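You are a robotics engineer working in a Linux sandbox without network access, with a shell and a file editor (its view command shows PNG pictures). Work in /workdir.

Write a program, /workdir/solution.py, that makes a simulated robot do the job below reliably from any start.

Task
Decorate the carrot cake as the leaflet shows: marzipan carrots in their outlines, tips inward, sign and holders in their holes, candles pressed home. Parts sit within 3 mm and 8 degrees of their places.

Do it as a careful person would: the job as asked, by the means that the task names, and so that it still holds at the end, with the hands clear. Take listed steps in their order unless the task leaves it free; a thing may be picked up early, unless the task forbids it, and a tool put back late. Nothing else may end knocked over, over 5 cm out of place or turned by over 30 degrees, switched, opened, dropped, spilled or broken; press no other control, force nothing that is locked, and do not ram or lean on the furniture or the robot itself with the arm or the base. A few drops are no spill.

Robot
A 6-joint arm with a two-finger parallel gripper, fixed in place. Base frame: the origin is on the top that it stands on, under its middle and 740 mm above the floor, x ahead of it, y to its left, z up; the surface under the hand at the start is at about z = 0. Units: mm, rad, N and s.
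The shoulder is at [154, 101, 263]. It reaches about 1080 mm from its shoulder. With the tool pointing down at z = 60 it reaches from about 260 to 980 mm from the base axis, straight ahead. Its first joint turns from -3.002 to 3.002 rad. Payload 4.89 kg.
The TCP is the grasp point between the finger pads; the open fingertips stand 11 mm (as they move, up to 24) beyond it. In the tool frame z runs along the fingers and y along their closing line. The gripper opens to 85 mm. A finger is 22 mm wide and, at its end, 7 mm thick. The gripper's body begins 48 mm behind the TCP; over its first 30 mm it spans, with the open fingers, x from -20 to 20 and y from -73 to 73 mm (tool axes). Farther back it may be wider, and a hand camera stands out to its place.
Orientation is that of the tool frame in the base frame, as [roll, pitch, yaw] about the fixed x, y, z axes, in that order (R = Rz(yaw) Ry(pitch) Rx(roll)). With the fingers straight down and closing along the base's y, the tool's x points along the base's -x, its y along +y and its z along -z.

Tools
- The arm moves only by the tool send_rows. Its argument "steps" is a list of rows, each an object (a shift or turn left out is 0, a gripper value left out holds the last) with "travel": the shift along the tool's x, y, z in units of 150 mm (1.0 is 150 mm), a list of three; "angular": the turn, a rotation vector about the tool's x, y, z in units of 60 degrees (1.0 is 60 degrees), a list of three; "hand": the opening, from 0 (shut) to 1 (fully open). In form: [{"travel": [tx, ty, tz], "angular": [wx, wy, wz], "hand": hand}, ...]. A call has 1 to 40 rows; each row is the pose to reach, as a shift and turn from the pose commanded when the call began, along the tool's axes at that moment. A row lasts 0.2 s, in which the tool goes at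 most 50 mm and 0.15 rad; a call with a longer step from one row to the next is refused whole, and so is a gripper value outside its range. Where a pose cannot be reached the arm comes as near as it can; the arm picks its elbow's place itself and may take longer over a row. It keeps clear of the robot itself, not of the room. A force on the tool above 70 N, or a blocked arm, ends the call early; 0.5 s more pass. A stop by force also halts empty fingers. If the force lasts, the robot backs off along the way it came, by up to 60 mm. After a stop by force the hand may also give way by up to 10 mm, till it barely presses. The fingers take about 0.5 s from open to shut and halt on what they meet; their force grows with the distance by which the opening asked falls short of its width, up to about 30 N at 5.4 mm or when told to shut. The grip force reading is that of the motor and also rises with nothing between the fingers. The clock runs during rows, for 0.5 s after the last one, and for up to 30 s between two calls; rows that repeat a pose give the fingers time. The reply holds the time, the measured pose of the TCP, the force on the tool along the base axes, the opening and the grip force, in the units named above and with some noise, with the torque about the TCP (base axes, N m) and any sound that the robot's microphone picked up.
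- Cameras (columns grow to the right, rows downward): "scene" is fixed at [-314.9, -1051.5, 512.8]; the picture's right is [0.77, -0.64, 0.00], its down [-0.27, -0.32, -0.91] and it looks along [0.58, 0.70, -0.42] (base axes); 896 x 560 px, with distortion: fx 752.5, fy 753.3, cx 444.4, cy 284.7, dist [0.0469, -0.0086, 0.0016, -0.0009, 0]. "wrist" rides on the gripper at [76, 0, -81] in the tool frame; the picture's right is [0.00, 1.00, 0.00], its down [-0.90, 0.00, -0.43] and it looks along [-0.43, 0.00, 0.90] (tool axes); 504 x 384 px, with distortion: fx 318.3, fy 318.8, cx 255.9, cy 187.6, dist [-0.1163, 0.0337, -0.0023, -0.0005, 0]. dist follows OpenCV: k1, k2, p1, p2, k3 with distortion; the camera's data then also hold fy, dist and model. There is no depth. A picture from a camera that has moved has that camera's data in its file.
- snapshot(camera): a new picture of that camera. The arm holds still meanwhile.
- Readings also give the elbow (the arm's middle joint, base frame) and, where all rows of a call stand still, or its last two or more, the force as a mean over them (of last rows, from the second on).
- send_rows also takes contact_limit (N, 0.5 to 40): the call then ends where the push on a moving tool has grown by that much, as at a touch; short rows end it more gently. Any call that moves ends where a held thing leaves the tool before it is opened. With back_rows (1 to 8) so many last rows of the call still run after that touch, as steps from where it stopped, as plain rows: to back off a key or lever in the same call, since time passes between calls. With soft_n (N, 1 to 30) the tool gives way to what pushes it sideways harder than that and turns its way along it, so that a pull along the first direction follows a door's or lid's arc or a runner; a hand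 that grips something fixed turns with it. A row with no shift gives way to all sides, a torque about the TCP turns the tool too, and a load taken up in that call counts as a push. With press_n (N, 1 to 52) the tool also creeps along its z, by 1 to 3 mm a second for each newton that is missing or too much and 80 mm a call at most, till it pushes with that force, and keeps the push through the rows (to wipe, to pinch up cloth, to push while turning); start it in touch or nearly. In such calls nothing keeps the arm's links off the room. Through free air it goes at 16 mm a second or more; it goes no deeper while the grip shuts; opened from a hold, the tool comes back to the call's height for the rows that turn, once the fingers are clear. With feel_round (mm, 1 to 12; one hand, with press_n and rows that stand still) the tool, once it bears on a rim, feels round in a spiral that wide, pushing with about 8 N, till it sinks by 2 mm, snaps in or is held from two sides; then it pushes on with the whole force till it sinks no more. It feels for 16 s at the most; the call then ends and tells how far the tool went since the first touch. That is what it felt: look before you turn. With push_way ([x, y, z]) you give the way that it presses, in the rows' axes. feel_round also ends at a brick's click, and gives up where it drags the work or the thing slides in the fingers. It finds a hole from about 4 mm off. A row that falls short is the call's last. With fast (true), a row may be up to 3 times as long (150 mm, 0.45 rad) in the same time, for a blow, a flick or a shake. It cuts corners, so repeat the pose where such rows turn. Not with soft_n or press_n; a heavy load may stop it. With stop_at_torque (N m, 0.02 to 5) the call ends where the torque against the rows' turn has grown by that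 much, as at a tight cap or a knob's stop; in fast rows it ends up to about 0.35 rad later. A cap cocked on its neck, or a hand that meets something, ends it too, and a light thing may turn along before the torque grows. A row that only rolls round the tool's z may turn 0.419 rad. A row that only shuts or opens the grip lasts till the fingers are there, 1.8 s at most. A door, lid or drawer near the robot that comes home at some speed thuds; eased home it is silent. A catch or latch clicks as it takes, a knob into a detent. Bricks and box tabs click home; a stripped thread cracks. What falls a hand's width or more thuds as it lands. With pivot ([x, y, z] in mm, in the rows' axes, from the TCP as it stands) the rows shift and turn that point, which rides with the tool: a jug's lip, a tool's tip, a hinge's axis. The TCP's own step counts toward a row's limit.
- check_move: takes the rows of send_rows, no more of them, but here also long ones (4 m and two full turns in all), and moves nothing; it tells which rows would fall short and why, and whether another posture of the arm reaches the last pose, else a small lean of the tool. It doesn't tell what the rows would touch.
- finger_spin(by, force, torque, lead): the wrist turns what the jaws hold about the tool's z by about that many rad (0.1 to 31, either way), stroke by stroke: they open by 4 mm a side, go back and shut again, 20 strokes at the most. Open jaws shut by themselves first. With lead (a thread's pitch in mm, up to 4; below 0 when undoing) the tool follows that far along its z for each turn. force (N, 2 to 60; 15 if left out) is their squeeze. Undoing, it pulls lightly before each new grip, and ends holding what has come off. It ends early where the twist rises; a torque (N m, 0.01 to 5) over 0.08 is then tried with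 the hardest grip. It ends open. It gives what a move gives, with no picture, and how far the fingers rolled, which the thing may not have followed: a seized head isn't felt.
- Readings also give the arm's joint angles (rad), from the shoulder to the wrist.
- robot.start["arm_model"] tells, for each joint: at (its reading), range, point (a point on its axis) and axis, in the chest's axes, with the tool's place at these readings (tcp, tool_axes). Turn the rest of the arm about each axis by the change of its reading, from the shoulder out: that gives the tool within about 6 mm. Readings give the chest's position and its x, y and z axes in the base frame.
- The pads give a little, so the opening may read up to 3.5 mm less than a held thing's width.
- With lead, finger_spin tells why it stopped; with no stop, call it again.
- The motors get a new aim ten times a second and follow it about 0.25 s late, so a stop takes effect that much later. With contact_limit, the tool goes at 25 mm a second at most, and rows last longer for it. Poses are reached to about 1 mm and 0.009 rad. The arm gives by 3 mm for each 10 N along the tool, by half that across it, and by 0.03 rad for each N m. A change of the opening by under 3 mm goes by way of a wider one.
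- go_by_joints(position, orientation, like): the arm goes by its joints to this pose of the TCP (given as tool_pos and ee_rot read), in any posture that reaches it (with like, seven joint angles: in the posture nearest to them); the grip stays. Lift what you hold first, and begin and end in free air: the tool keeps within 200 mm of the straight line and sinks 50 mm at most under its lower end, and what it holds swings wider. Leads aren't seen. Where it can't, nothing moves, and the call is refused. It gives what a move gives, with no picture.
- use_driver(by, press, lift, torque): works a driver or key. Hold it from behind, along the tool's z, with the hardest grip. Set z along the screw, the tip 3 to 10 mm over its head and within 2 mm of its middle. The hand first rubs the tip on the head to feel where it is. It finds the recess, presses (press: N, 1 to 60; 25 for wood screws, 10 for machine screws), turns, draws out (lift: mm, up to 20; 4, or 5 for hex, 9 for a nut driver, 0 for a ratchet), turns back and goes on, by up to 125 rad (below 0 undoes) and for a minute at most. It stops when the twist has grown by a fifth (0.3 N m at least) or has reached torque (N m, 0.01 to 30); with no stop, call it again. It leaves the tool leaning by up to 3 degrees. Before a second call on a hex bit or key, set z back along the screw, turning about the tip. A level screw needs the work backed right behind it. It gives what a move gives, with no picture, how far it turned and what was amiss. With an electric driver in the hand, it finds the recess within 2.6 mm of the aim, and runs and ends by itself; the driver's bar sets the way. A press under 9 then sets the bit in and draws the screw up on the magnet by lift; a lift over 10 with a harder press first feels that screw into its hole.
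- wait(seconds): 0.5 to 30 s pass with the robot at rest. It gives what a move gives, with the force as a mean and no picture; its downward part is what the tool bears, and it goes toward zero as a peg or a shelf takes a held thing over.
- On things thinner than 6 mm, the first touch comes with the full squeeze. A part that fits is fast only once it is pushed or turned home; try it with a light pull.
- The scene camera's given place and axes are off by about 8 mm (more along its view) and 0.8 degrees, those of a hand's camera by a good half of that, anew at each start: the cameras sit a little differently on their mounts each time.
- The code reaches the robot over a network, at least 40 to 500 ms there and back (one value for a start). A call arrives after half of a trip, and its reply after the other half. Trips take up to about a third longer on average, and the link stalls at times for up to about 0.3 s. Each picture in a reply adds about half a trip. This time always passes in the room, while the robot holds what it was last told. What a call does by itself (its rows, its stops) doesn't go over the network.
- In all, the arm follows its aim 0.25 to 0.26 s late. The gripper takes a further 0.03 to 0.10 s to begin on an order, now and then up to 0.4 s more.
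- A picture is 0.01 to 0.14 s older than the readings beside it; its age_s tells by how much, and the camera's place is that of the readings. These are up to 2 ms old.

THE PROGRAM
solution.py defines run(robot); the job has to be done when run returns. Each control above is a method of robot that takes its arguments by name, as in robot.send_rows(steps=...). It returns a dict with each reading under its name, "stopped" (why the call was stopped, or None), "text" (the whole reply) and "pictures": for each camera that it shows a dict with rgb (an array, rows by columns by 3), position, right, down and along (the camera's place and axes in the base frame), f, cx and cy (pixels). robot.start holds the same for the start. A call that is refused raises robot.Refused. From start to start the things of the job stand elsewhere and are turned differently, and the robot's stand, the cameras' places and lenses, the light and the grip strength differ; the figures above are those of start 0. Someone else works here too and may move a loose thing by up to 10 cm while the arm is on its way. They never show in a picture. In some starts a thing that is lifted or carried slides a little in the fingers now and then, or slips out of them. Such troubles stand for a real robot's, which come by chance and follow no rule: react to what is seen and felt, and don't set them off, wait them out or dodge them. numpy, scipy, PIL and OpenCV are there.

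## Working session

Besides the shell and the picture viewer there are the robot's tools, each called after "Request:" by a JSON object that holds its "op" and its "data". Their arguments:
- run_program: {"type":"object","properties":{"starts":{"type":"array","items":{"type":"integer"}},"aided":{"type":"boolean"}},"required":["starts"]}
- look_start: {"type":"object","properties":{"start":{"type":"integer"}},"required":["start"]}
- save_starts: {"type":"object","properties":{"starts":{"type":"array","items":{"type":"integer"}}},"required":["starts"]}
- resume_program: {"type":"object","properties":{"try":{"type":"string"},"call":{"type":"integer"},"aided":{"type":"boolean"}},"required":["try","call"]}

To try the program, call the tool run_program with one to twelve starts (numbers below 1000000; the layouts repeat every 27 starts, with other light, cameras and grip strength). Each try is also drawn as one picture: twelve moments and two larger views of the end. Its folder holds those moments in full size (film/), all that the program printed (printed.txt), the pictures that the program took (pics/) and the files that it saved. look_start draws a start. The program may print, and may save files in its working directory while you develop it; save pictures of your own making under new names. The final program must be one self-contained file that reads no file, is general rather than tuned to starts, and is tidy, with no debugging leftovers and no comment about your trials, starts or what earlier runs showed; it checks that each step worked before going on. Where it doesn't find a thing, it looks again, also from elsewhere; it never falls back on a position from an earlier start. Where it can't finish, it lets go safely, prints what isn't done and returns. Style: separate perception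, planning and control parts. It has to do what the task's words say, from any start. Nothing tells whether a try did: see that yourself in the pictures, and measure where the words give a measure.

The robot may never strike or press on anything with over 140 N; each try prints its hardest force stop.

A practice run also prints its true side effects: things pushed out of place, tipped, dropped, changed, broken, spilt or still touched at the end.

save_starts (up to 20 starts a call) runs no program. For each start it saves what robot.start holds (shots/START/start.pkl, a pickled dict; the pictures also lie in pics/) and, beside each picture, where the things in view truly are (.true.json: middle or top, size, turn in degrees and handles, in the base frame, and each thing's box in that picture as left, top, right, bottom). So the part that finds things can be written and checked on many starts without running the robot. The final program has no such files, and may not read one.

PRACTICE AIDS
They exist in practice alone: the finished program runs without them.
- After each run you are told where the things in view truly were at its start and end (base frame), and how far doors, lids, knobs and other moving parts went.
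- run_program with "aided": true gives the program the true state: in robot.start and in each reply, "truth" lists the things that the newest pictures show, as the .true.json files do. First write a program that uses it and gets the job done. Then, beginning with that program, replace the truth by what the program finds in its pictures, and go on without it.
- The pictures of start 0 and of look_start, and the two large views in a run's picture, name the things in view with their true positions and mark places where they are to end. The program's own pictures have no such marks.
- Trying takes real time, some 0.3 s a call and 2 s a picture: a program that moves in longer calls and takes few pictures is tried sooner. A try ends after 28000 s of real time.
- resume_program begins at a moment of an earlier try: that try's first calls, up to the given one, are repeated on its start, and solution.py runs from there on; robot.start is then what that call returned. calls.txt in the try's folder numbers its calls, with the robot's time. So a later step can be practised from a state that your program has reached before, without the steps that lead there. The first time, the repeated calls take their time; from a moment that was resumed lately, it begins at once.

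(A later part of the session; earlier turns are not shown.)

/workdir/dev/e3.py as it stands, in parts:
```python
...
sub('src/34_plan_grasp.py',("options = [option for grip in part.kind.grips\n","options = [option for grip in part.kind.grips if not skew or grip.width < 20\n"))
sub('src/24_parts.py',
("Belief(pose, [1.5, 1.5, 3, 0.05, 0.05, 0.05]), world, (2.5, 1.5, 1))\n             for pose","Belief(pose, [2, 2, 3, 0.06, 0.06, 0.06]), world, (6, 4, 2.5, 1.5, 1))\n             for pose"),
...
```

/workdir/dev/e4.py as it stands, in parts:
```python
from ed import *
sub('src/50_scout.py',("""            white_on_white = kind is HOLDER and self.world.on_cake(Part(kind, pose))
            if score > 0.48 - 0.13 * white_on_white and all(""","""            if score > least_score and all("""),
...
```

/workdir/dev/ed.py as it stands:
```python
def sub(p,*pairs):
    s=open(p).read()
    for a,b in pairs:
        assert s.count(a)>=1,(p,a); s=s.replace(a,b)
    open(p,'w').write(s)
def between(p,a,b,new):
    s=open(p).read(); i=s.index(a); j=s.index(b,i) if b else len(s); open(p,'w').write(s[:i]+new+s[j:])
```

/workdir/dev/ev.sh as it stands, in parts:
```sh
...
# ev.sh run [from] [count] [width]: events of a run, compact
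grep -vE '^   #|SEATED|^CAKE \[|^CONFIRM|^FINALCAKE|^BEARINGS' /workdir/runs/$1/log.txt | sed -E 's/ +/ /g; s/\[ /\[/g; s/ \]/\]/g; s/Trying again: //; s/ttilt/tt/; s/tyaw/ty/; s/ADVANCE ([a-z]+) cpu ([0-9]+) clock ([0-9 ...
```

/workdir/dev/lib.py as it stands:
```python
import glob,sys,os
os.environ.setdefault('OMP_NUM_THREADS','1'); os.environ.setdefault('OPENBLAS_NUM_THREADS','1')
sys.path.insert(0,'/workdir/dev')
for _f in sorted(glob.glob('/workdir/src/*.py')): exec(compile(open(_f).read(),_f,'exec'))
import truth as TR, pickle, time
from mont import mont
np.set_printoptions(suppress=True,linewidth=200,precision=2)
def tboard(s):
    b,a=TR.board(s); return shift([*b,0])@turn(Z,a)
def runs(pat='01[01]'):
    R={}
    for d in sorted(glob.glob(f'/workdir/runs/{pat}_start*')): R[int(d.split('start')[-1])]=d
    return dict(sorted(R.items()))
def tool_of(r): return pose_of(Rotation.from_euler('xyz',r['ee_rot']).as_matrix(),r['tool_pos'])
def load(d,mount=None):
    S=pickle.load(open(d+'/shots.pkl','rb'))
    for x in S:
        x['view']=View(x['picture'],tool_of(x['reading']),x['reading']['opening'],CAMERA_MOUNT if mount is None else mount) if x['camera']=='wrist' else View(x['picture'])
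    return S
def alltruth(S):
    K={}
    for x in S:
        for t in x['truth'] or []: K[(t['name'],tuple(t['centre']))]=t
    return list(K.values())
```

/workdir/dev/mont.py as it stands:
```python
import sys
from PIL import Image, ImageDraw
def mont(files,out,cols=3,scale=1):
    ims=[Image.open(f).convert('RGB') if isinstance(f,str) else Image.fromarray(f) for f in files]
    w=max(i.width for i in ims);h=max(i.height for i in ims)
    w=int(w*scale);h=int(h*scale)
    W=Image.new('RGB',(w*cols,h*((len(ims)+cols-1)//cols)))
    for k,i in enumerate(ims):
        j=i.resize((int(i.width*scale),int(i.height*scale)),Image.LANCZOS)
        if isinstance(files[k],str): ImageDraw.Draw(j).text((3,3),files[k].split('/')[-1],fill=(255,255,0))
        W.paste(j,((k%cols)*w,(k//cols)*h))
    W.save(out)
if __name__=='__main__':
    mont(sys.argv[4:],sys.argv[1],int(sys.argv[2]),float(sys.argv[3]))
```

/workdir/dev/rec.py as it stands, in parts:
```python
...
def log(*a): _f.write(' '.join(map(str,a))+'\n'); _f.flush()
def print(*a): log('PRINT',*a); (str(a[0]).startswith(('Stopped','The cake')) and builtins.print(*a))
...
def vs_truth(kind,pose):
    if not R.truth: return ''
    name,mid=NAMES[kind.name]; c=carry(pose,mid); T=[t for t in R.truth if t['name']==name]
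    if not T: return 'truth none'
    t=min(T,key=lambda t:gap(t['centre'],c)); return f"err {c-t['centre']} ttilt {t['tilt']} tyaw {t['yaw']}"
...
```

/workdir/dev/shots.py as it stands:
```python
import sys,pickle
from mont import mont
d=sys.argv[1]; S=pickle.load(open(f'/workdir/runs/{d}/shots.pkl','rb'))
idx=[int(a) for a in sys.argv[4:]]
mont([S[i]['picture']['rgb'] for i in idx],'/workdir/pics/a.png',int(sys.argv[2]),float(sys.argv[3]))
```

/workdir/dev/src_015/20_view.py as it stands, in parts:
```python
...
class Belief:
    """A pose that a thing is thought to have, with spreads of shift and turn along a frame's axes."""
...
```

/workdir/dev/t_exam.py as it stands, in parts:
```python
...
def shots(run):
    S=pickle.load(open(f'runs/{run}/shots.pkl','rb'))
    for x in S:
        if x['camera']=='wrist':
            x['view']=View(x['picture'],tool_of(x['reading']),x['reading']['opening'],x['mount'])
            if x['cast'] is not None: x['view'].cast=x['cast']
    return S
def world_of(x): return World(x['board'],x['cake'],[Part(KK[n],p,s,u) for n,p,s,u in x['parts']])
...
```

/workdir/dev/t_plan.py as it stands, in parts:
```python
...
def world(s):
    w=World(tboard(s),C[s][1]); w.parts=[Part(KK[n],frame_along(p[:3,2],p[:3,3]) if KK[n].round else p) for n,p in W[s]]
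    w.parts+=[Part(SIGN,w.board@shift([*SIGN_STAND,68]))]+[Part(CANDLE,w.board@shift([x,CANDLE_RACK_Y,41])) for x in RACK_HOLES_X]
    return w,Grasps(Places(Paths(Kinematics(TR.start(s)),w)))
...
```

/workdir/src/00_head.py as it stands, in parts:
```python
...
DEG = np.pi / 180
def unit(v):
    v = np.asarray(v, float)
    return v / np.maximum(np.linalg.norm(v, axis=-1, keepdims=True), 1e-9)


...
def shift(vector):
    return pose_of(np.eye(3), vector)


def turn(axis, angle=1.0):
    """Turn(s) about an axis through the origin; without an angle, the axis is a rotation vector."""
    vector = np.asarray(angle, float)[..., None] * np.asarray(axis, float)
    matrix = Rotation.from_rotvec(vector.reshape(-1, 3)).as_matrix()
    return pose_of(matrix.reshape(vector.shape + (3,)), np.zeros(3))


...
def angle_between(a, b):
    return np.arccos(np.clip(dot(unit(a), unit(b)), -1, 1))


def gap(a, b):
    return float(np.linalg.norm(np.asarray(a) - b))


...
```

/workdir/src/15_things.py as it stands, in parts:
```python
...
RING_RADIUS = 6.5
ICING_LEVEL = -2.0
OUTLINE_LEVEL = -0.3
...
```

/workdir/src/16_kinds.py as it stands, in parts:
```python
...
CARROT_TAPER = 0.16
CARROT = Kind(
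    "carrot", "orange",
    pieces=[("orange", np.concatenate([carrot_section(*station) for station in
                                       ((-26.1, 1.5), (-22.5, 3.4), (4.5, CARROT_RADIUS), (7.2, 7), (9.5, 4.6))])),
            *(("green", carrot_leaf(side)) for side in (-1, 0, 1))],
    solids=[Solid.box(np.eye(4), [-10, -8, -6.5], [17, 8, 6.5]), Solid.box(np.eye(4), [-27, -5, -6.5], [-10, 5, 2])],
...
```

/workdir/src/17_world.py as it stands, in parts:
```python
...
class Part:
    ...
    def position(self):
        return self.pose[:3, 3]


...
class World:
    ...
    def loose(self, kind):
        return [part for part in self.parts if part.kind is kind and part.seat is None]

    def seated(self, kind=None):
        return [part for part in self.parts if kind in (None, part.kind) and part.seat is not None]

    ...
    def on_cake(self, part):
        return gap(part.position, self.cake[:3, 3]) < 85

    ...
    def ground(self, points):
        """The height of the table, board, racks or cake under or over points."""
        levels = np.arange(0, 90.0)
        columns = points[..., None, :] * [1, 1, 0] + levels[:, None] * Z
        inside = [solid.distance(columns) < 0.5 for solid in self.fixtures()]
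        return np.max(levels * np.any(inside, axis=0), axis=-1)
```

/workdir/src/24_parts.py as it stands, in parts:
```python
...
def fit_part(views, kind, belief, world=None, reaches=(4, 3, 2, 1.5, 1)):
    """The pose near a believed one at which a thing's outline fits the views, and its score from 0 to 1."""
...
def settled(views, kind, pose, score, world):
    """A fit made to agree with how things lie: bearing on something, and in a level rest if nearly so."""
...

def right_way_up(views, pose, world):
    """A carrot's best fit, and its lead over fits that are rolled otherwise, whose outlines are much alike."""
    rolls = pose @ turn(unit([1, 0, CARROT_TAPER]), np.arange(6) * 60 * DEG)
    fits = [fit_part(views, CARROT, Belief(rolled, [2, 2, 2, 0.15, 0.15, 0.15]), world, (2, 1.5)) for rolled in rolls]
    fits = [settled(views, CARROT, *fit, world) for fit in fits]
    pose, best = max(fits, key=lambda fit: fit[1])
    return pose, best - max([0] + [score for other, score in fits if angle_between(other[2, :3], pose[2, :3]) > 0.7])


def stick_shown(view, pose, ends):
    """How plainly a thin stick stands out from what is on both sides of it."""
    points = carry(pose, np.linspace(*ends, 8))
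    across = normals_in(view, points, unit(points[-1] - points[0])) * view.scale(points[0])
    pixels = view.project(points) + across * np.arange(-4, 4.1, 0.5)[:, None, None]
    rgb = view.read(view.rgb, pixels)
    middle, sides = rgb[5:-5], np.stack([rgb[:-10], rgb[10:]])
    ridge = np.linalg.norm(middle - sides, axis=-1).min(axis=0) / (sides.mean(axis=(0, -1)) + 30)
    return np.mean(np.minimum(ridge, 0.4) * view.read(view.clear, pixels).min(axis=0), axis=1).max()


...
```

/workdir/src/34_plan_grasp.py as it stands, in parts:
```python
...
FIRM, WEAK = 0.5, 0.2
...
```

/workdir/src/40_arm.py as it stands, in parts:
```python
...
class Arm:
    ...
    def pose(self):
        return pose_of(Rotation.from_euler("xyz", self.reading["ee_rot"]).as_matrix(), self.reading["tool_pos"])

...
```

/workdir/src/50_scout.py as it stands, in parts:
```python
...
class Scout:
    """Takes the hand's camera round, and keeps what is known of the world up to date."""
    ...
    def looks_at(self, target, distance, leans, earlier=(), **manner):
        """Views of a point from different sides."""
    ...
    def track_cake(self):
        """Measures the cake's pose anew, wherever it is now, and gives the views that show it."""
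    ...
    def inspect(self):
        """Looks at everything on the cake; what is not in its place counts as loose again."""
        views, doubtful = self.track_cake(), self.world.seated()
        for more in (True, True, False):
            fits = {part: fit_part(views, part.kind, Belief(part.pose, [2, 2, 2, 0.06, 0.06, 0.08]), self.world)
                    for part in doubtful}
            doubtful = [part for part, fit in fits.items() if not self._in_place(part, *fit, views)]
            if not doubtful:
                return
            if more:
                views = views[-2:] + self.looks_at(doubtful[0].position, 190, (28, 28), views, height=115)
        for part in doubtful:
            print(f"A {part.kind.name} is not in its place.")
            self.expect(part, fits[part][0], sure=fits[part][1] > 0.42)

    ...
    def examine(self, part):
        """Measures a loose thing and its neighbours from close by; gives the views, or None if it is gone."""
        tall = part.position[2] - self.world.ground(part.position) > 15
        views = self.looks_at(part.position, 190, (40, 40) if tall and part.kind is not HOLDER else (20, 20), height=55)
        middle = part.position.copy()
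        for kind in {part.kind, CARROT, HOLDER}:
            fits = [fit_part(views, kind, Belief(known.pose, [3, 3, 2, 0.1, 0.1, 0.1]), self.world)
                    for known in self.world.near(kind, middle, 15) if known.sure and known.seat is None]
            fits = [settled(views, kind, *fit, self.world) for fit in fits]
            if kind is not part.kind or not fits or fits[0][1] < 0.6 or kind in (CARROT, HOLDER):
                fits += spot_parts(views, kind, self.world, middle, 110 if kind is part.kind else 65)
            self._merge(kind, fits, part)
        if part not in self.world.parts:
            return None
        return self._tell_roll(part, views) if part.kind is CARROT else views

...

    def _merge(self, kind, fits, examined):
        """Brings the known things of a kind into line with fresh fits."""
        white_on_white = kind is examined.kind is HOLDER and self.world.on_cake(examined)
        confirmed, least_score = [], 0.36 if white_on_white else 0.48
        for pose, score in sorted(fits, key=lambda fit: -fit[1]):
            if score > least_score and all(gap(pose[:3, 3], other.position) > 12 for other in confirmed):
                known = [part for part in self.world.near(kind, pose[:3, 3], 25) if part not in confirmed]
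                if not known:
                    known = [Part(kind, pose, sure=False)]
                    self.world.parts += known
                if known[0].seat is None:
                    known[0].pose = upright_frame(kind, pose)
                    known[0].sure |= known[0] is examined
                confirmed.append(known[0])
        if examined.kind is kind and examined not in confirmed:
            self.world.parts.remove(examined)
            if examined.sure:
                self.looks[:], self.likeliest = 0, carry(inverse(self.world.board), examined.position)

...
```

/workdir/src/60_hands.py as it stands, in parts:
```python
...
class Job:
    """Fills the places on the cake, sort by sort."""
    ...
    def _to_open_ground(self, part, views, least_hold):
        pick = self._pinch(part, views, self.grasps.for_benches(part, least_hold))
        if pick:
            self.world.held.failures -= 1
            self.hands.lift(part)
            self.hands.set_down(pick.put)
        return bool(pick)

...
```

Request:
{"op": "run_program", "data": {"starts": [20,62,8,7], "aided": true}}

```text
start 20: the program ran to its end; ended at 525 s after 292 calls; force stops 0; side effects: none; picture: runs/030_start20/film.png
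truly, at the start (base frame, mm): carrot cake middle [262.0, -470.0, 46.0], turned -90.0 degrees; candle holder middle [107.0, -387.0, 11.0], turned -135.0 degrees; candle holder middle [220.0, -778.0, 17.0], turned -66.0 degrees; candle holder middle [-6.0, -526.0, 8.0], turned 83.0 degrees; candle holder middle [55.0, -614.0, 17.0], turned 168.0 degrees; marzipan carrot middle [267.0, -330.0, 17.0], turned -85.0 degrees; marzipan carrot middle [93.0, -305.0, 5.0], turned -105.0 degrees; marzipan carrot middle [105.0, -447.0, 13.0], turned -132.0 degrees; birthday sign middle [359.0, -290.0, 48.0], turned -90.0 degrees; birthday candle middle [157.0, -680.0, 41.0], turned 90.0 degrees; birthday candle middle [212.0, -680.0, 41.0], turned 90.0 degrees; birthday candle middle [267.0, -680.0, 41.0], turned 90.0 degrees; birthday candle middle [322.0, -680.0, 41.0], turned 90.0 degrees; leaflet middle [522.0, -470.0, 133.0], turned -90.0 degrees; cake board middle [262.0, -470.0, 16.0], turned -90.0 degrees
truly, at the end (base frame, mm): carrot cake middle [262.0, -470.0, 46.0], turned -90.0 degrees; candle holder middle [107.0, -387.0, 11.0], turned -137.0 degrees; candle holder middle [220.0, -778.0, 17.0], turned -66.0 degrees; candle holder middle [-6.0, -526.0, 8.0], turned 83.0 degrees; candle holder middle [55.0, -614.0, 17.0], turned 168.0 degrees; marzipan carrot middle [97.0, -732.0, 7.0], turned 60.0 degrees; marzipan carrot middle [93.0, -305.0, 5.0], turned -105.0 degrees; marzipan carrot middle [105.0, -447.0, 13.0], turned -132.0 degrees; birthday candle middle [157.0, -680.0, 41.0], turned 90.0 degrees; birthday candle middle [212.0, -680.0, 41.0], turned 90.0 degrees; birthday candle middle [267.0, -680.0, 41.0], turned 90.0 degrees; birthday candle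 middle [322.0, -680.0, 41.0], turned 90.0 degrees; cake board middle [262.0, -470.0, 16.0], turned -90.0 degrees
ABORT done

start 62: the program ran to its end; ended at 560 s after 300 calls; force stops 0; side effects: none; picture: runs/030_start62/film.png
truly, at the start (base frame, mm): carrot cake middle [485.0, -191.0, 46.0], turned 97.0 degrees; candle holder middle [404.0, -399.0, 18.0], turned 24.0 degrees; candle holder middle [254.0, -445.0, 19.0], turned -72.0 degrees; candle holder middle [197.0, -313.0, 17.0], turned 155.0 degrees; candle holder middle [161.0, -315.0, 8.0], turned -111.0 degrees; marzipan carrot middle [777.0, -400.0, 7.0], turned -73.0 degrees; marzipan carrot middle [660.0, -154.0, 7.0], turned 1.0 degrees; marzipan carrot middle [724.0, -240.0, 7.0], turned -92.0 degrees; birthday sign middle [660.0, -409.0, 48.0], turned -180.0 degrees; birthday candle middle [270.0, -207.0, 41.0], turned 0.0 degrees; birthday candle middle [270.0, -262.0, 41.0], turned 0.0 degrees; birthday candle middle [270.0, -317.0, 41.0], turned 0.0 degrees; birthday candle middle [270.0, -372.0, 41.0], turned 0.0 degrees; leaflet middle [480.0, -572.0, 133.0], turned 180.0 degrees
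truly, at the end (base frame, mm): carrot cake middle [485.0, -191.0, 46.0], turned 97.0 degrees; candle holder middle [404.0, -399.0, 18.0], turned 24.0 degrees; candle holder middle [254.0, -445.0, 19.0], turned -72.0 degrees; candle holder middle [197.0, -313.0, 17.0], turned 155.0 degrees; candle holder middle [161.0, -315.0, 8.0], turned -111.0 degrees; marzipan carrot middle [777.0, -400.0, 7.0], turned -73.0 degrees; marzipan carrot middle [724.0, -86.0, 7.0], turned 15.0 degrees; marzipan carrot middle [724.0, -240.0, 7.0], turned -92.0 degrees; birthday sign middle [660.0, -409.0, 48.0], turned -180.0 degrees; birthday candle middle [270.0, -262.0, 41.0], turned 0.0 degrees; birthday candle middle [270.0, -317.0, 41.0], turned 0.0 degrees; birthday candle middle [270.0, -372.0, 41.0], turned 0.0 degrees; cake board middle [480.0, -312.0, 16.0], turned -180.0 degrees
ABORT done

start 8: the program ran to its end; ended at 522 s after 299 calls; force stops 0; side effects: none; picture: runs/030_start8/film.png
truly, at the start (base frame, mm): carrot cake middle [485.0, -191.0, 46.0], turned 97.0 degrees; candle holder middle [404.0, -399.0, 18.0], turned 24.0 degrees; candle holder middle [254.0, -445.0, 19.0], turned -72.0 degrees; candle holder middle [197.0, -313.0, 17.0], turned 155.0 degrees; candle holder middle [161.0, -315.0, 8.0], turned -111.0 degrees; marzipan carrot middle [777.0, -400.0, 7.0], turned -73.0 degrees; marzipan carrot middle [660.0, -154.0, 7.0], turned 1.0 degrees; marzipan carrot middle [724.0, -240.0, 7.0], turned -92.0 degrees; birthday sign middle [660.0, -409.0, 48.0], turned -180.0 degrees; birthday candle middle [270.0, -207.0, 41.0], turned 0.0 degrees; birthday candle middle [270.0, -262.0, 41.0], turned 0.0 degrees;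 birthday candle middle [270.0, -317.0, 41.0], turned 0.0 degrees; birthday candle middle [270.0, -372.0, 41.0], turned 0.0 degrees; leaflet middle [480.0, -572.0, 133.0], turned 180.0 degrees
truly, at the end (base frame, mm): carrot cake middle [485.0, -191.0, 46.0], turned 97.0 degrees; candle holder middle [197.0, -313.0, 17.0], turned 155.0 degrees; candle holder middle [161.0, -315.0, 8.0], turned -111.0 degrees; marzipan carrot middle [777.0, -400.0, 7.0], turned -73.0 degrees; marzipan carrot middle [703.0, -29.0, 5.0], turned 64.0 degrees; marzipan carrot middle [724.0, -240.0, 7.0], turned -92.0 degrees; birthday sign middle [660.0, -409.0, 48.0], turned -180.0 degrees; birthday candle middle [270.0, -207.0, 41.0], turned 0.0 degrees; birthday candle middle [270.0, -262.0, 41.0], turned 0.0 degrees; birthday candle middle [270.0, -317.0, 41.0], turned 0.0 degrees; cake board middle [480.0, -312.0, 16.0], turned -180.0 degrees
ABORT done

start 7: the program ran to its end; ended at 501 s after 262 calls; force stops 0; side effects: none; picture: runs/030_start7/film.png
truly, at the start (base frame, mm): carrot cake middle [518.0, -147.0, 46.0], turned -45.0 degrees; candle holder middle [778.0, -314.0, 17.0], turned -33.0 degrees; candle holder middle [579.0, -14.0, 18.0], turned 114.0 degrees; candle holder middle [756.0, -272.0, 8.0], turned -91.0 degrees; candle holder middle [709.0, -356.0, 17.0], turned -71.0 degrees; marzipan carrot middle [337.0, -225.0, 7.0], turned 138.0 degrees; marzipan carrot middle [291.0, -173.0, 7.0], turned -39.0 degrees; marzipan carrot middle [386.0, 50.0, 17.0], turned -175.0 degrees; birthday sign middle [459.0, 48.0, 48.0], turned -45.0 degrees; birthday candle middle [592.0, -370.0, 41.0], turned 135.0 degrees; birthday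 candle middle [631.0, -331.0, 41.0], turned 135.0 degrees; birthday candle middle [670.0, -292.0, 41.0], turned 135.0 degrees; birthday candle middle [709.0, -253.0, 41.0], turned 135.0 degrees; cake board middle [518.0, -147.0, 16.0], turned -45.0 degrees; leaflet middle [701.0, 37.0, 133.0], turned -45.0 degrees
truly, at the end (base frame, mm): carrot cake middle [518.0, -147.0, 46.0], turned -45.0 degrees; candle holder middle [778.0, -314.0, 17.0], turned -33.0 degrees; candle holder middle [579.0, -14.0, 18.0], turned 114.0 degrees; candle holder middle [756.0, -272.0, 8.0], turned -91.0 degrees; candle holder middle [709.0, -356.0, 17.0], turned -71.0 degrees; marzipan carrot middle [402.0, -344.0, 7.0], turned 100.0 degrees; marzipan carrot middle [291.0, -173.0, 7.0], turned -39.0 degrees; marzipan carrot middle [386.0, 50.0, 17.0], turned -175.0 degrees; birthday sign middle [459.0, 48.0, 48.0], turned -45.0 degrees; birthday candle middle [592.0, -370.0, 41.0], turned 135.0 degrees; birthday candle middle [631.0, -331.0, 41.0], turned 135.0 degrees; birthday candle middle [670.0, -292.0, 41.0], turned 135.0 degrees; birthday candle middle [709.0, -253.0, 41.0], turned 135.0 degrees; cake board middle [518.0, -147.0, 16.0], turned -45.0 degrees
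ABORT done
```

```bash
cd /workdir; for s in 20 62 8 7; do echo == $s; grep -E '^(RWU|SIDE|ON|SHOVE|NOROLL|TROUBLE|Trace)' runs/030_start$s/log.txt | sed -E 's/ +/ /g; s/\[ /\[/g; s/ tyaw.*//' | head -50 | cut -c1-70 | tr '\n' '|' | sed 's/|RWU 2/\nRWU 2/g'; echo; done
```

```text
== 20
RWU 2 lead 0.09 roll -0 err [0.1 0.7 -0.5] ttilt 0|TROUBLE the fingers did not get hold of the carrot
RWU 2 lead 0.11 roll -0 err [0.2 0.2 -0.5] ttilt 0|SHOVE True [-0. -45. 0.] 0|SIDE True
RWU 2 lead 0.10 roll -0 err [-0.4 -0.2 -0.5] ttilt 0|SIDE True
RWU 2 lead 0.21 roll 65 err [0.4 0.1 -0.1] ttilt 63|SHOVE True [-4.6 13.5 -0. ] 0|ON True 105
RWU 2 lead 0.05 roll 180 err [0.7 -0. 0.2] ttilt 164|RWU 4 lead 0.08 roll 180 err [0.5 -0. 0.2] ttilt 164|SHOVE True [7.2 -16.9 0. ] 0
RWU 2 lead 0.15 roll 0 err [0.5 0.7 -0.5] ttilt 0|SIDE True
RWU 2 lead 0.16 roll -0 err [-0.2 -0.4 -0.5] ttilt 0|SIDE True
RWU 2 lead 0.12 roll -0 err [0.1 -0.5 -0.5] ttilt 0|SIDE True
RWU 2 lead 0.06 roll 120 err [-0.7 -0.5 0.7] ttilt 115|RWU 4 lead 0.21 roll 117 err [-0.6 -0.5 0.5] ttilt 115|SHOVE True [10.3 -7.9 -0. ] 0|ON True 96
RWU 2 lead 0.07 roll 180 err [-0.8 0.4 0.2] ttilt 164|SHOVE True [-15.2 10.4 0. ] 0
RWU 2 lead 0.18 roll 66 err [-0.1 -0.2 -0.1] ttilt 68|
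== 62
RWU 2 lead 0.05 roll -58 err [-0.7 -0.7 0.8] ttilt 68|RWU 4 lead 0.06 roll -61 err [-0.1 -0.3 0.2] ttilt 68|NOROLL|SHOVE True [0. 70. 0.] 14^
RWU 2 lead 0.28 roll -69 err [-0.6 0.2 -0.2] ttilt 68|SHOVE True [2.2 -10.5 -0. ] 0
RWU 2 lead 0.15 roll -0 err [-0.1 -0.5 -0.5] ttilt 0|SIDE True
RWU 2 lead 0.06 roll 180 err [-0.1 0.5 0.2] ttilt 164|RWU 4 lead 0.01 roll 180 err [-0.2 0.5 0.2] ttilt 164|ON False 92
RWU 2 lead 0.05 roll 180 err [-0.1 0.5 0.2] ttilt 164|RWU 4 lead 0.08 roll 140 err [0.5 -0.5 0.8] ttilt 164|SHOVE True [-15.6 9.8 0. ] 0
RWU 2 lead 0.18 roll -0 err [0.2 -0. -0.5] ttilt 0|SIDE True
RWU 2 lead 0.18 roll -0 err [-0.7 0.4 -0.5] ttilt 0|SIDE True
RWU 2 lead 0.11 roll -0 err [-0.4 0.6 -0.5] ttilt 0|SIDE True
RWU 2 lead 0.07 roll 69 err [-0.6 0.4 -0.1] ttilt 68|RWU 4 lead 0.12 roll 68 err [-0.7 0.4 -0.1] ttilt 68|SHOVE True [0.3 -14.2 -0. ] 0|ON True 104
RWU 2 lead 0.05 roll 180 err [-0.2 0.8 0.2] ttilt 164|RWU 4 lead 0.05 roll 153 err [-0.3 0.1 0.4] ttilt 164|SHOVE True [-1.7 18.3 0. ] 0
RWU 2 lead 0.16 roll -0 err [-0.6 -0.5 -0.5] ttilt 0|
== 8
RWU 2 lead 0.01 roll -58 err [-0.2 -0.3 0.2] ttilt 68|RWU 4 lead 0.06 roll -63 err [0.1 -0. 0. ] ttilt 68|NOROLL|SHOVE True [17.2 41.6 0. ] 14v
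RWU 2 lead 0.03 roll -59 err [-0.3 0.2 0.1] ttilt 68|RWU 4 lead 0.07 roll -65 err [-0.5 -0.1 0. ] ttilt 68|SHOVE True [-0.9 -10.2 -0. ] 0
RWU 2 lead 0.27 roll -0 err [-0.3 0.1 -0.5] ttilt 0|SIDE True
RWU 2 lead 0.18 roll 60 err [-0.5 0.7 0.1] ttilt 63|SHOVE True [1.8 -9.8 -0. ] 0|ON True 73
RWU 2 lead 0.01 roll 0 err [-0.5 2.2 1.5] ttilt 115|RWU 4 lead 0.08 roll 116 err [-0.1 0.6 0.6] ttilt 115|SHOVE True [-6.2 15.9 0. ] 0
RWU 2 lead 0.30 roll -0 err [-0.8 0.1 -0.5] ttilt 0|SIDE True
RWU 2 lead 0.25 roll -70 err [-1. 0. -0.1] ttilt 68|SHOVE True [0.4 8.3 0. ] 0|ON True -61
RWU 2 lead 0.00 roll -0 err [-0.7 -1.2 1.5] ttilt 128|RWU 4 lead 0.05 roll -127 err [-0.5 0.3 0. ] ttilt 128|SHOVE True [-4.2 -17.9 -0. ] 0
RWU 2 lead 0.19 roll -0 err [-0.2 0.3 -0.5] ttilt 0|SIDE True
RWU 2 lead 0.19 roll 0 err [-0.1 -0. -0.5] ttilt 0|SIDE True
RWU 2 lead 0.09 roll 0 err [-2.2 0.3 1.5] ttilt 115|
== 7
RWU 2 lead 0.17 roll -0 err [-0.1 -0.5 -0.5] ttilt 0|SIDE True
RWU 2 lead 0.01 roll -128 err [0. 0.1 0. ] ttilt 128|RWU 4 lead 0.09 roll -128 err [0.1 0.2 0.2] ttilt 128|ON False -75
RWU 2 lead 0.18 roll -127 err [0. 0.2 0.2] ttilt 128|SHOVE True [5.6 -17.5 -0. ] 0
RWU 2 lead 0.17 roll -0 err [-0.7 0.2 -0.5] ttilt 0|SIDE True
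RWU 2 lead 0.17 roll -127 err [-0.6 0.1 0.3] ttilt 128|SHOVE True [1. 15.8 0. ] 0|ON True -117
RWU 2 lead 0.20 roll 112 err [-1.2 -0.6 0.5] ttilt 115|SHOVE True [-4.2 16. 0. ] 0
RWU 2 lead 0.20 roll 0 err [-0.2 0. -0.5] ttilt 0|SIDE True
RWU 2 lead 0.26 roll 67 err [0.1 -0.5 -0.1] ttilt 68|SHOVE True [9.1 6.2 -0. ] 0|ON True 81
RWU 2 lead 0.06 roll 148 err [0.6 -0. -0.4] ttilt 145|RWU 4 lead 0.16 roll 149 err [0.6 -0.2 -0.3] ttilt 145|SHOVE True [-13.8 -12.2 0. ] 0
RWU 2 lead 0.18 roll -0 err [0.2 -0.4 -0.5] ttilt 0|SIDE True
RWU 2 lead 0.25 roll -67 err [0.4 -0.4 -0.1] ttilt 68|
```

```bash
cd /workdir && grep -n -B14 -m1 'TROUBLE' runs/030_start20/log.txt | sed -E 's/ +/ /g' | cut -c1-190; cat > /tmp/t2.py <<'EOF'
from t_exam import *
for run in ['030_start20','030_start62','030_start8','030_start7']:
    S=shots(run); i=0
    while i<len(S)-3:
        if all(S[i+k]['tag'].endswith('examine') for k in range(4)) and S[i+3]['n']-S[i]['n']<12 and angle_between(S[i+2]['view'].eye-S[i+2]['parts'][-1][1][:3,3],Z)>35*DEG:
            x=S[i+3]; w=world_of(x); V=[S[i+k]['view'] for k in range(4)]
            p=min(w.loose(CARROT),key=lambda p:abs(gap(p.position,V[3].eye)-170)).pose
            t=min([t for t in x['truth'] if 'marzipan' in t['name']],key=lambda t:gap(t['centre'],p[:3,3]))
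            out=[]
            for VV in (V,V[2:]):
                rolls = p @ turn(unit([1, 0, CARROT_TAPER]), np.arange(6) * 60 * DEG)
                fits = [fit_part(VV, CARROT, Belief(r, [2, 2, 2, 0.15, 0.15, 0.15]), w, (2, 1.5)) for r in rolls]
                fits = [settled(VV, CARROT, *f, w) for f in fits]
                flat=max([0]+[s for q,s in fits if q[2,2]>0.83]); rolled=max([0]+[s for q,s in fits if q[2,2]<=0.83]); out.append(f'flat {flat:.2f} rolled {rolled:.2f}')
            print(run,i,t['tilt'],*out,flush=True); i+=4
        else: i+=1
EOF
./py /tmp/t2.py
```

```text
26- #32 t=90.8 rows 1 [290.5, -383.3, 110.0] [ 180. 0. -180.] F [-0.6, -0.3, -0.3] o 31.9 0.1 ['mean force: [0.1, 0.37, -0.25]']
27- #34 t=94.8 rows 16 [268.4, -355.4, 105.5] [-180. -15. 95.] F [-1.3, -0.4, 0.7] o 31.9 0.0 
28- #36 snap 10 wrist pinch/confirm
29-CONFIRM carrot [ 267.3 -334.2 16.5] tilt 0 yaw -85 err [-0.1 0.7 -0.5] ttilt 0 tyaw -85.0
30- #37 t=96.5 rows 2 [269.5, -356.0, 104.3] [180. -15. 95.] F [0.0, -0.4, -0.6] o 31.9 0.1 
31- #38 t=99.7 rows 13 {'contact_limit': 4.0} [268.1, -341.3, 49.7] [180. -15. 95.] F [0.1, 0.4, -0.4] o 31.9 0.0 
32- #39 t=100.7 rows 2 [267.0, -341.0, 48.4] [180. -15. 95.] F [-0.2, -0.6, -0.3] o 31.9 0.0 
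33- #40 t=101.7 rows 2 [267.1, -341.0, 48.4] [180. -15. 95.] F [0.9, -0.5, 0.3] o 31.9 0.1 
34- #41 t=103.7 rows 7 {'contact_limit': 4.0} [267.9, -338.1, 37.9] [180. -15. 95.] F [0.1, -0.1, -0.2] o 31.9 0.2 
35- #42 t=104.7 rows 2 [268.1, -337.9, 36.8] [180. -15. 95.] F [-0.2, 0.1, 0.3] o 31.9 0.0 
36- #43 t=105.7 rows 2 [268.0, -338.0, 36.8] [180. -15. 95.] F [0.0, 0.8, -0.9] o 31.9 0.1 
37- #44 t=106.7 rows 1 [268.0, -337.9, 37.3] [180. -15. 95.] F [-0.5, 0.1, 0.5] o 0.1 26.5 ['mean force: [-0.18, 0.19, 0.04]']
38- #45 t=107.7 rows 1 [268.0, -337.9, 37.2] [180. -15. 95.] F [0.6, 0.0, 0.3] o 32.0 0.1 ['mean force: [0.06, 0.04, -0.25]']
39- #46 t=109.7 rows 7 [268.3, -355.3, 105.2] [180. -15. 95.] F [-0.8, -0.5, -0.1] o 32.0 0.1 
40:TROUBLE the fingers did not get hold of the carrot
030_start20 20 164 flat 0.73 rolled 0.84 flat 0.65 rolled 0.81
030_start20 35 115 flat 0.66 rolled 0.87 flat 0.63 rolled 0.90
030_start62 10 68 flat 0.65 rolled 0.73 flat 0.76 rolled 0.90
030_start62 21 164 flat 0.72 rolled 0.82 flat 0.63 rolled 0.75
030_start62 25 164 flat 0.66 rolled 0.81 flat 0.62 rolled 0.78
030_start62 42 68 flat 0.75 rolled 0.87 flat 0.79 rolled 0.89
030_start62 46 164 flat 0.74 rolled 0.80 flat 0.59 rolled 0.79
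030_start8 9 68 flat 0.67 rolled 0.74 flat 0.72 rolled 0.80
030_start8 13 68 flat 0.64 rolled 0.72 flat 0.76 rolled 0.85
030_start8 22 115 flat 0.71 rolled 0.79 flat 0.77 rolled 0.86
030_start8 31 128 flat 0.73 rolled 0.78 flat 0.72 rolled 0.78
030_start7 11 128 flat 0.75 rolled 0.85 flat 0.69 rolled 0.83
030_start7 31 145 flat 0.75 rolled 0.91 flat 0.70 rolled 0.93
```

```bash
cd /workdir && grep -E '^(EXAMINE|CONFIRM|TOOK|NOWAY)' runs/030_start20/log.txt | head -7 | sed -E 's/ +/ /g' | cut -c1-150; ./py dev/shots.py 030_start20 3 1 9 10 12
```

```text
EXAMINE carrot [ 267.5 -334.3 16.5] tilt 0 yaw -85 err [ 0.1 0.7 -0.5] ttilt 0 tyaw -85.0
CONFIRM carrot [ 267.3 -334.2 16.5] tilt 0 yaw -85 err [-0.1 0.7 -0.5] ttilt 0 tyaw -85.0
EXAMINE carrot [ 267.3 -334.2 16.5] GONE
EXAMINE carrot [ 326.8 -289.8 16.5] tilt 0 yaw -83 err [ 0.2 0.2 -0.5] ttilt 0 tyaw -84.0
EXAMINE carrot [ 329.7 -333.1 16.5] tilt 0 yaw -78 err [-0.4 -0.2 -0.5] ttilt 0 tyaw -79.0
CONFIRM carrot [ 329.6 -333.1 16.5] tilt 0 yaw -78 err [-0.4 -0.2 -0.5] ttilt 0 tyaw -79.0
TOOK carrot grip 0 o40>15.1 14^ pad(2,2) skew20 bench
```

View /workdir/pics/a.png

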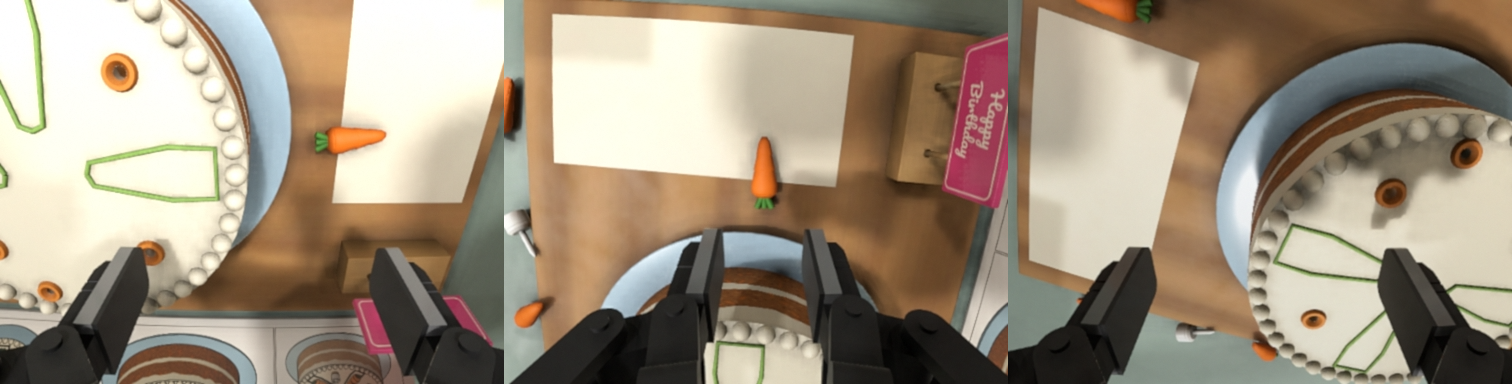

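```bash
cd /workdir && cat > /tmp/ed1.py <<'EOF'
from ed import *
between('src/24_parts.py','def right_way_up','def stick_shown','''def right_way_up(views, pose, world):
    """The best of a carrot's fits all round its axis, about which its outline changes little."""
    rolls = pose @ turn(unit([1, 0, CARROT_TAPER]), np.arange(6) * 60 * DEG)
    fits = [fit_part(views, CARROT, Belief(rolled, [2, 2, 2, 0.15, 0.15, 0.15]), world, (2, 1.5)) for rolled in rolls]
    return max((settled(views, CARROT, *fit, world) for fit in fits), key=lambda fit: fit[1])[0]


''')
between('src/50_scout.py','        if part not in self.world.parts:\n            return None','    def _merge','''        return self._with_roll(part, views) if part in self.world.parts else None

    def _with_roll(self, part, views):
        """Finds out which way up a thing lies if it is a carrot, by further views from its sides; gives all views."""
        if part.kind is CARROT:
            with suppress(Trouble):
                views = views + self.looks_at(part.position, 175, (50, 50), views, height=55)
            part.pose = right_way_up(views, part.pose, self.world)
        return views

''')
sub('src/50_scout.py',('''        views, doubtful = self.track_cake(), self.world.seated()
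''','''        views, doubtful = self.track_cake(), self.world.seated()
        for newest in doubtful[-1:]:
            views = self._with_roll(newest, views)
'''))
sub('src/15_things.py',('ICING_LEVEL = -2.0','ICING_LEVEL = -0.8'))
EOF
./py /tmp/ed1.py
cat > dev/rwu.py <<'EOF'
def right_way_up(views, pose, world):
    rolls = pose @ turn(unit([1, 0, CARROT_TAPER]), np.arange(6) * 60 * DEG)
    fits = [fit_part(views, CARROT, Belief(rolled, [2, 2, 2, 0.15, 0.15, 0.15]), world, (2, 1.5)) for rolled in rolls]
    fits=[settled(views, CARROT, *fit, world) for fit in fits]; p=max(fits,key=lambda f:f[1])[0]
    flat=max([0]+[s for q,s in fits if q[2,2]>0.83]); rolled=max([0]+[s for q,s in fits if q[2,2]<=0.83])
    log('RWU',len(views),'cake'*int(p[2,3]>60),'flat %.2f rolled %.2f'%(flat,rolled),'roll %.0f'%np.degrees(np.arctan2(*p[2,1:3])),vs_truth(CARROT,p)); return p
EOF
cat > dev/e8.py <<'EOF'
# seat carrots rolled on purpose
STOP_AT='holder'; _st={'lies':0,'sides':0}; _good=CARROT.awkward; _a0=Job._advance
def _adv8(s,part,views):
    if part.kind is CARROT and not s.world.on_cake(part) and _st['lies']<2:
        if part.pose[2,2]>0.9 and _st['sides']<5:
            _st['sides']+=1
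            CARROT.awkward=lambda up: np.abs(np.arctan2(np.abs(up[...,1]),up[...,2])/DEG-110)/10+((angle_between(up,X)/DEG-90)/25)**2
            try: ok=s._to_open_ground(part,views,FIRM)
            finally: CARROT.awkward=_good
            log('SIDE',ok)
            if ok: s.world.parts[-1].failures=-1; return
        elif part.pose[2,2]<0.6:
            _st['lies']+=1; yaw=np.arctan2(part.pose[1,0],part.pose[0,0]); part.pose=shift([*part.position[:2],s.world.ground(part.position)+6.5])@turn(Z,yaw); log('LIE')
            c=Scout.confirm; Scout.confirm=lambda *a:None
            try: return _a0(s,part,views)
            finally: Scout.confirm=c
    return _a0(s,part,views)
Job._advance=_adv8
EOF
./py dev/build.py dev/rec.py dev/rwu.py dev/e8.py
```

```text
2643 lines
```

Request:
{"op": "run_program", "data": {"starts": [20,10,2,21], "aided": true}}

```text
start 20: the program ran to its end; ended at 1044 s after 651 calls; force stops 0; side effects: none; picture: runs/031_start20/film.png
truly, at the start (base frame, mm): carrot cake middle [262.0, -470.0, 46.0], turned -90.0 degrees; candle holder middle [107.0, -387.0, 11.0], turned -135.0 degrees; candle holder middle [220.0, -778.0, 17.0], turned -66.0 degrees; candle holder middle [-6.0, -526.0, 8.0], turned 83.0 degrees; candle holder middle [55.0, -614.0, 17.0], turned 168.0 degrees; marzipan carrot middle [267.0, -330.0, 17.0], turned -85.0 degrees; marzipan carrot middle [93.0, -305.0, 5.0], turned -105.0 degrees; marzipan carrot middle [105.0, -447.0, 13.0], turned -132.0 degrees; birthday sign middle [359.0, -290.0, 48.0], turned -90.0 degrees; birthday candle middle [157.0, -680.0, 41.0], turned 90.0 degrees; birthday candle middle [212.0, -680.0, 41.0], turned 90.0 degrees; birthday candle middle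 [267.0, -680.0, 41.0], turned 90.0 degrees; birthday candle middle [322.0, -680.0, 41.0], turned 90.0 degrees; leaflet middle [522.0, -470.0, 133.0], turned -90.0 degrees; cake board middle [262.0, -470.0, 16.0], turned -90.0 degrees
truly, at the end (base frame, mm): carrot cake middle [262.0, -470.0, 46.0], turned -90.0 degrees; candle holder middle [107.0, -387.0, 11.0], turned -137.0 degrees; candle holder middle [220.0, -778.0, 17.0], turned -66.0 degrees; candle holder middle [-6.0, -526.0, 8.0], turned 83.0 degrees; candle holder middle [55.0, -614.0, 17.0], turned 168.0 degrees; marzipan carrot middle [263.0, -426.0, 85.0], turned 90.0 degrees; marzipan carrot middle [219.0, -471.0, 85.0], turned 180.0 degrees; marzipan carrot middle [262.0, -515.0, 85.0], turned -90.0 degrees; birthday sign middle [359.0, -290.0, 48.0], turned -90.0 degrees; birthday candle middle [157.0, -680.0, 41.0], turned 90.0 degrees; birthday candle middle [212.0, -680.0, 41.0], turned 90.0 degrees; birthday candle middle [267.0, -680.0, 41.0], turned 90.0 degrees; birthday candle middle [322.0, -680.0, 41.0], turned 90.0 degrees; cake board middle [262.0, -470.0, 16.0], turned -90.0 degrees; leaflet middle [522.0, -470.0, 133.0], turned -90.0 degrees
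ABORT stop at

start 10: the program ran to its end; ended at 728 s after 468 calls; force stops 0; side effects: none; picture: runs/031_start10/film.png
truly, at the start (base frame, mm): carrot cake middle [140.0, -344.0, 44.0], turned 98.0 degrees; candle holder middle [362.0, -636.0, 17.0], turned -29.0 degrees; candle holder middle [422.0, -581.0, 18.0], turned 151.0 degrees; candle holder middle [368.0, -428.0, 18.0], turned -180.0 degrees; candle holder middle [311.0, -312.0, 18.0], turned 0.0 degrees; marzipan carrot middle [422.0, -349.0, 17.0], turned 42.0 degrees; marzipan carrot middle [330.0, -467.0, 17.0], turned 115.0 degrees; marzipan carrot middle [390.0, -281.0, 17.0], turned -48.0 degrees; birthday sign middle [409.0, -190.0, 48.0], turned -90.0 degrees; birthday candle middle [207.0, -580.0, 41.0], turned 90.0 degrees; birthday candle middle [262.0, -580.0, 41.0], turned 90.0 degrees; birthday candle middle [317.0, -580.0, 41.0], turned 90.0 degrees; birthday candle middle [372.0, -580.0, 41.0], turned 90.0 degrees; cake board middle [312.0, -370.0, 16.0], turned -90.0 degrees; leaflet middle [572.0, -370.0, 133.0], turned -90.0 degrees
truly, at the end (base frame, mm): carrot cake middle [140.0, -344.0, 44.0], turned 98.0 degrees; candle holder middle [362.0, -636.0, 17.0], turned -29.0 degrees; candle holder middle [422.0, -581.0, 18.0], turned 151.0 degrees; candle holder middle [368.0, -428.0, 18.0], turned -180.0 degrees; candle holder middle [311.0, -312.0, 18.0], turned 0.0 degrees; marzipan carrot middle [179.0, -338.0, 87.0], turned 8.0 degrees; marzipan carrot middle [129.0, -301.0, 81.0], turned 98.0 degrees; marzipan carrot middle [142.0, -388.0, 83.0], turned -83.0 degrees; birthday sign middle [409.0, -190.0, 48.0], turned -90.0 degrees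; birthday candle middle [207.0, -580.0, 41.0], turned 90.0 degrees; birthday candle middle [262.0, -580.0, 41.0], turned 90.0 degrees; birthday candle middle [317.0, -580.0, 41.0], turned 90.0 degrees; birthday candle middle [372.0, -580.0, 41.0], turned 90.0 degrees; cake board middle [312.0, -370.0, 16.0], turned -90.0 degrees; leaflet middle [572.0, -370.0, 133.0], turned -90.0 degrees
ABORT stop at

start 2: the program ran to its end; ended at 656 s after 379 calls; force stops 0; side effects: none; picture: runs/031_start2/film.png
truly, at the start (base frame, mm): carrot cake middle [266.0, -412.0, 46.0], turned 12.0 degrees; candle holder middle [339.0, -701.0, 17.0], turned 180.0 degrees; candle holder middle [152.0, -462.0, 17.0], turned -58.0 degrees; candle holder middle [451.0, -561.0, 18.0], turned 168.0 degrees; candle holder middle [434.0, -456.0, 18.0], turned -84.0 degrees; marzipan carrot middle [186.0, -214.0, 17.0], turned 172.0 degrees; marzipan carrot middle [396.0, -138.0, 7.0], turned -5.0 degrees; marzipan carrot middle [301.0, -214.0, 17.0], turned 47.0 degrees; birthday sign middle [409.0, -240.0, 48.0], turned -90.0 degrees; birthday candle middle [207.0, -630.0, 41.0], turned 90.0 degrees; birthday candle middle [262.0, -630.0, 41.0], turned 90.0 degrees; birthday candle middle [317.0, -630.0, 41.0], turned 90.0 degrees; birthday candle middle [372.0, -630.0, 41.0], turned 90.0 degrees; cake board middle [312.0, -420.0, 16.0], turned -90.0 degrees
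truly, at the end (base frame, mm): carrot cake middle [266.0, -412.0, 46.0], turned 12.0 degrees; candle holder middle [339.0, -701.0, 17.0], turned 180.0 degrees; candle holder middle [152.0, -462.0, 17.0], turned -58.0 degrees; candle holder middle [451.0, -561.0, 18.0], turned 168.0 degrees; candle holder middle [434.0, -456.0, 18.0], turned -84.0 degrees; marzipan carrot middle [222.0, -420.0, 85.0], turned -169.0 degrees; marzipan carrot middle [309.0, -403.0, 85.0], turned 12.0 degrees; marzipan carrot middle [275.0, -457.0, 85.0], turned -77.0 degrees; birthday sign middle [409.0, -240.0, 48.0], turned -90.0 degrees; birthday candle middle [207.0, -630.0, 41.0], turned 90.0 degrees; birthday candle middle [262.0, -630.0, 41.0], turned 90.0 degrees; birthday candle middle [317.0, -630.0, 41.0], turned 90.0 degrees; birthday candle middle [372.0, -630.0, 41.0], turned 90.0 degrees; cake board middle [312.0, -420.0, 16.0], turned -90.0 degrees; leaflet middle [572.0, -420.0, 133.0], turned -90.0 degrees
ABORT stop at

start 21: the program ran to its end; ended at 894 s after 559 calls; force stops 0; side effects: none; picture: runs/031_start21/film.png
truly, at the start (base frame, mm): carrot cake middle [429.0, -252.0, 46.0], turned -139.0 degrees; candle holder middle [563.0, -128.0, 18.0], turned -66.0 degrees; candle holder middle [232.0, -184.0, 17.0], turned -56.0 degrees; candle holder middle [681.0, -355.0, 17.0], turned -27.0 degrees; marzipan carrot middle [264.0, -162.0, 17.0], turned 41.0 degrees; marzipan carrot middle [413.0, 68.0, 17.0], turned 109.0 degrees; marzipan carrot middle [225.0, -77.0, 7.0], turned -20.0 degrees; birthday sign middle [423.0, 13.0, 48.0], turned -45.0 degrees; birthday candle middle [556.0, -405.0, 41.0], turned 135.0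 degrees; birthday candle middle [595.0, -366.0, 41.0], turned 135.0 degrees; birthday candle middle [634.0, -327.0, 41.0], turned 135.0 degrees; birthday candle middle [673.0, -289.0, 41.0], turned 135.0 degrees; leaflet middle [666.0, 1.0, 133.0], turned -45.0 degrees; cake board middle [482.0, -182.0, 16.0], turned -45.0 degrees
truly, at the end (base frame, mm): carrot cake middle [429.0, -252.0, 46.0], turned -139.0 degrees; candle holder middle [337.0, -137.0, 19.0], turned -50.0 degrees; candle holder middle [563.0, -128.0, 18.0], turned -66.0 degrees; candle holder middle [232.0, -184.0, 17.0], turned -56.0 degrees; candle holder middle [681.0, -355.0, 17.0], turned -27.0 degrees; marzipan carrot middle [399.0, -217.0, 85.0], turned 131.0 degrees; marzipan carrot middle [462.0, -223.0, 85.0], turned 41.0 degrees; marzipan carrot middle [395.0, -281.0, 85.0], turned -140.0 degrees; birthday sign middle [423.0, 13.0, 48.0], turned -45.0 degrees; birthday candle middle [556.0, -405.0, 41.0], turned 135.0 degrees; birthday candle middle [595.0, -366.0, 41.0], turned 135.0 degrees; birthday candle middle [634.0, -327.0, 41.0], turned 135.0 degrees; birthday candle middle [673.0, -289.0, 41.0], turned 135.0 degrees; cake board middle [482.0, -182.0, 16.0], turned -45.0 degrees; leaflet middle [666.0, 1.0, 133.0], turned -45.0 degrees
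ABORT stop at
```

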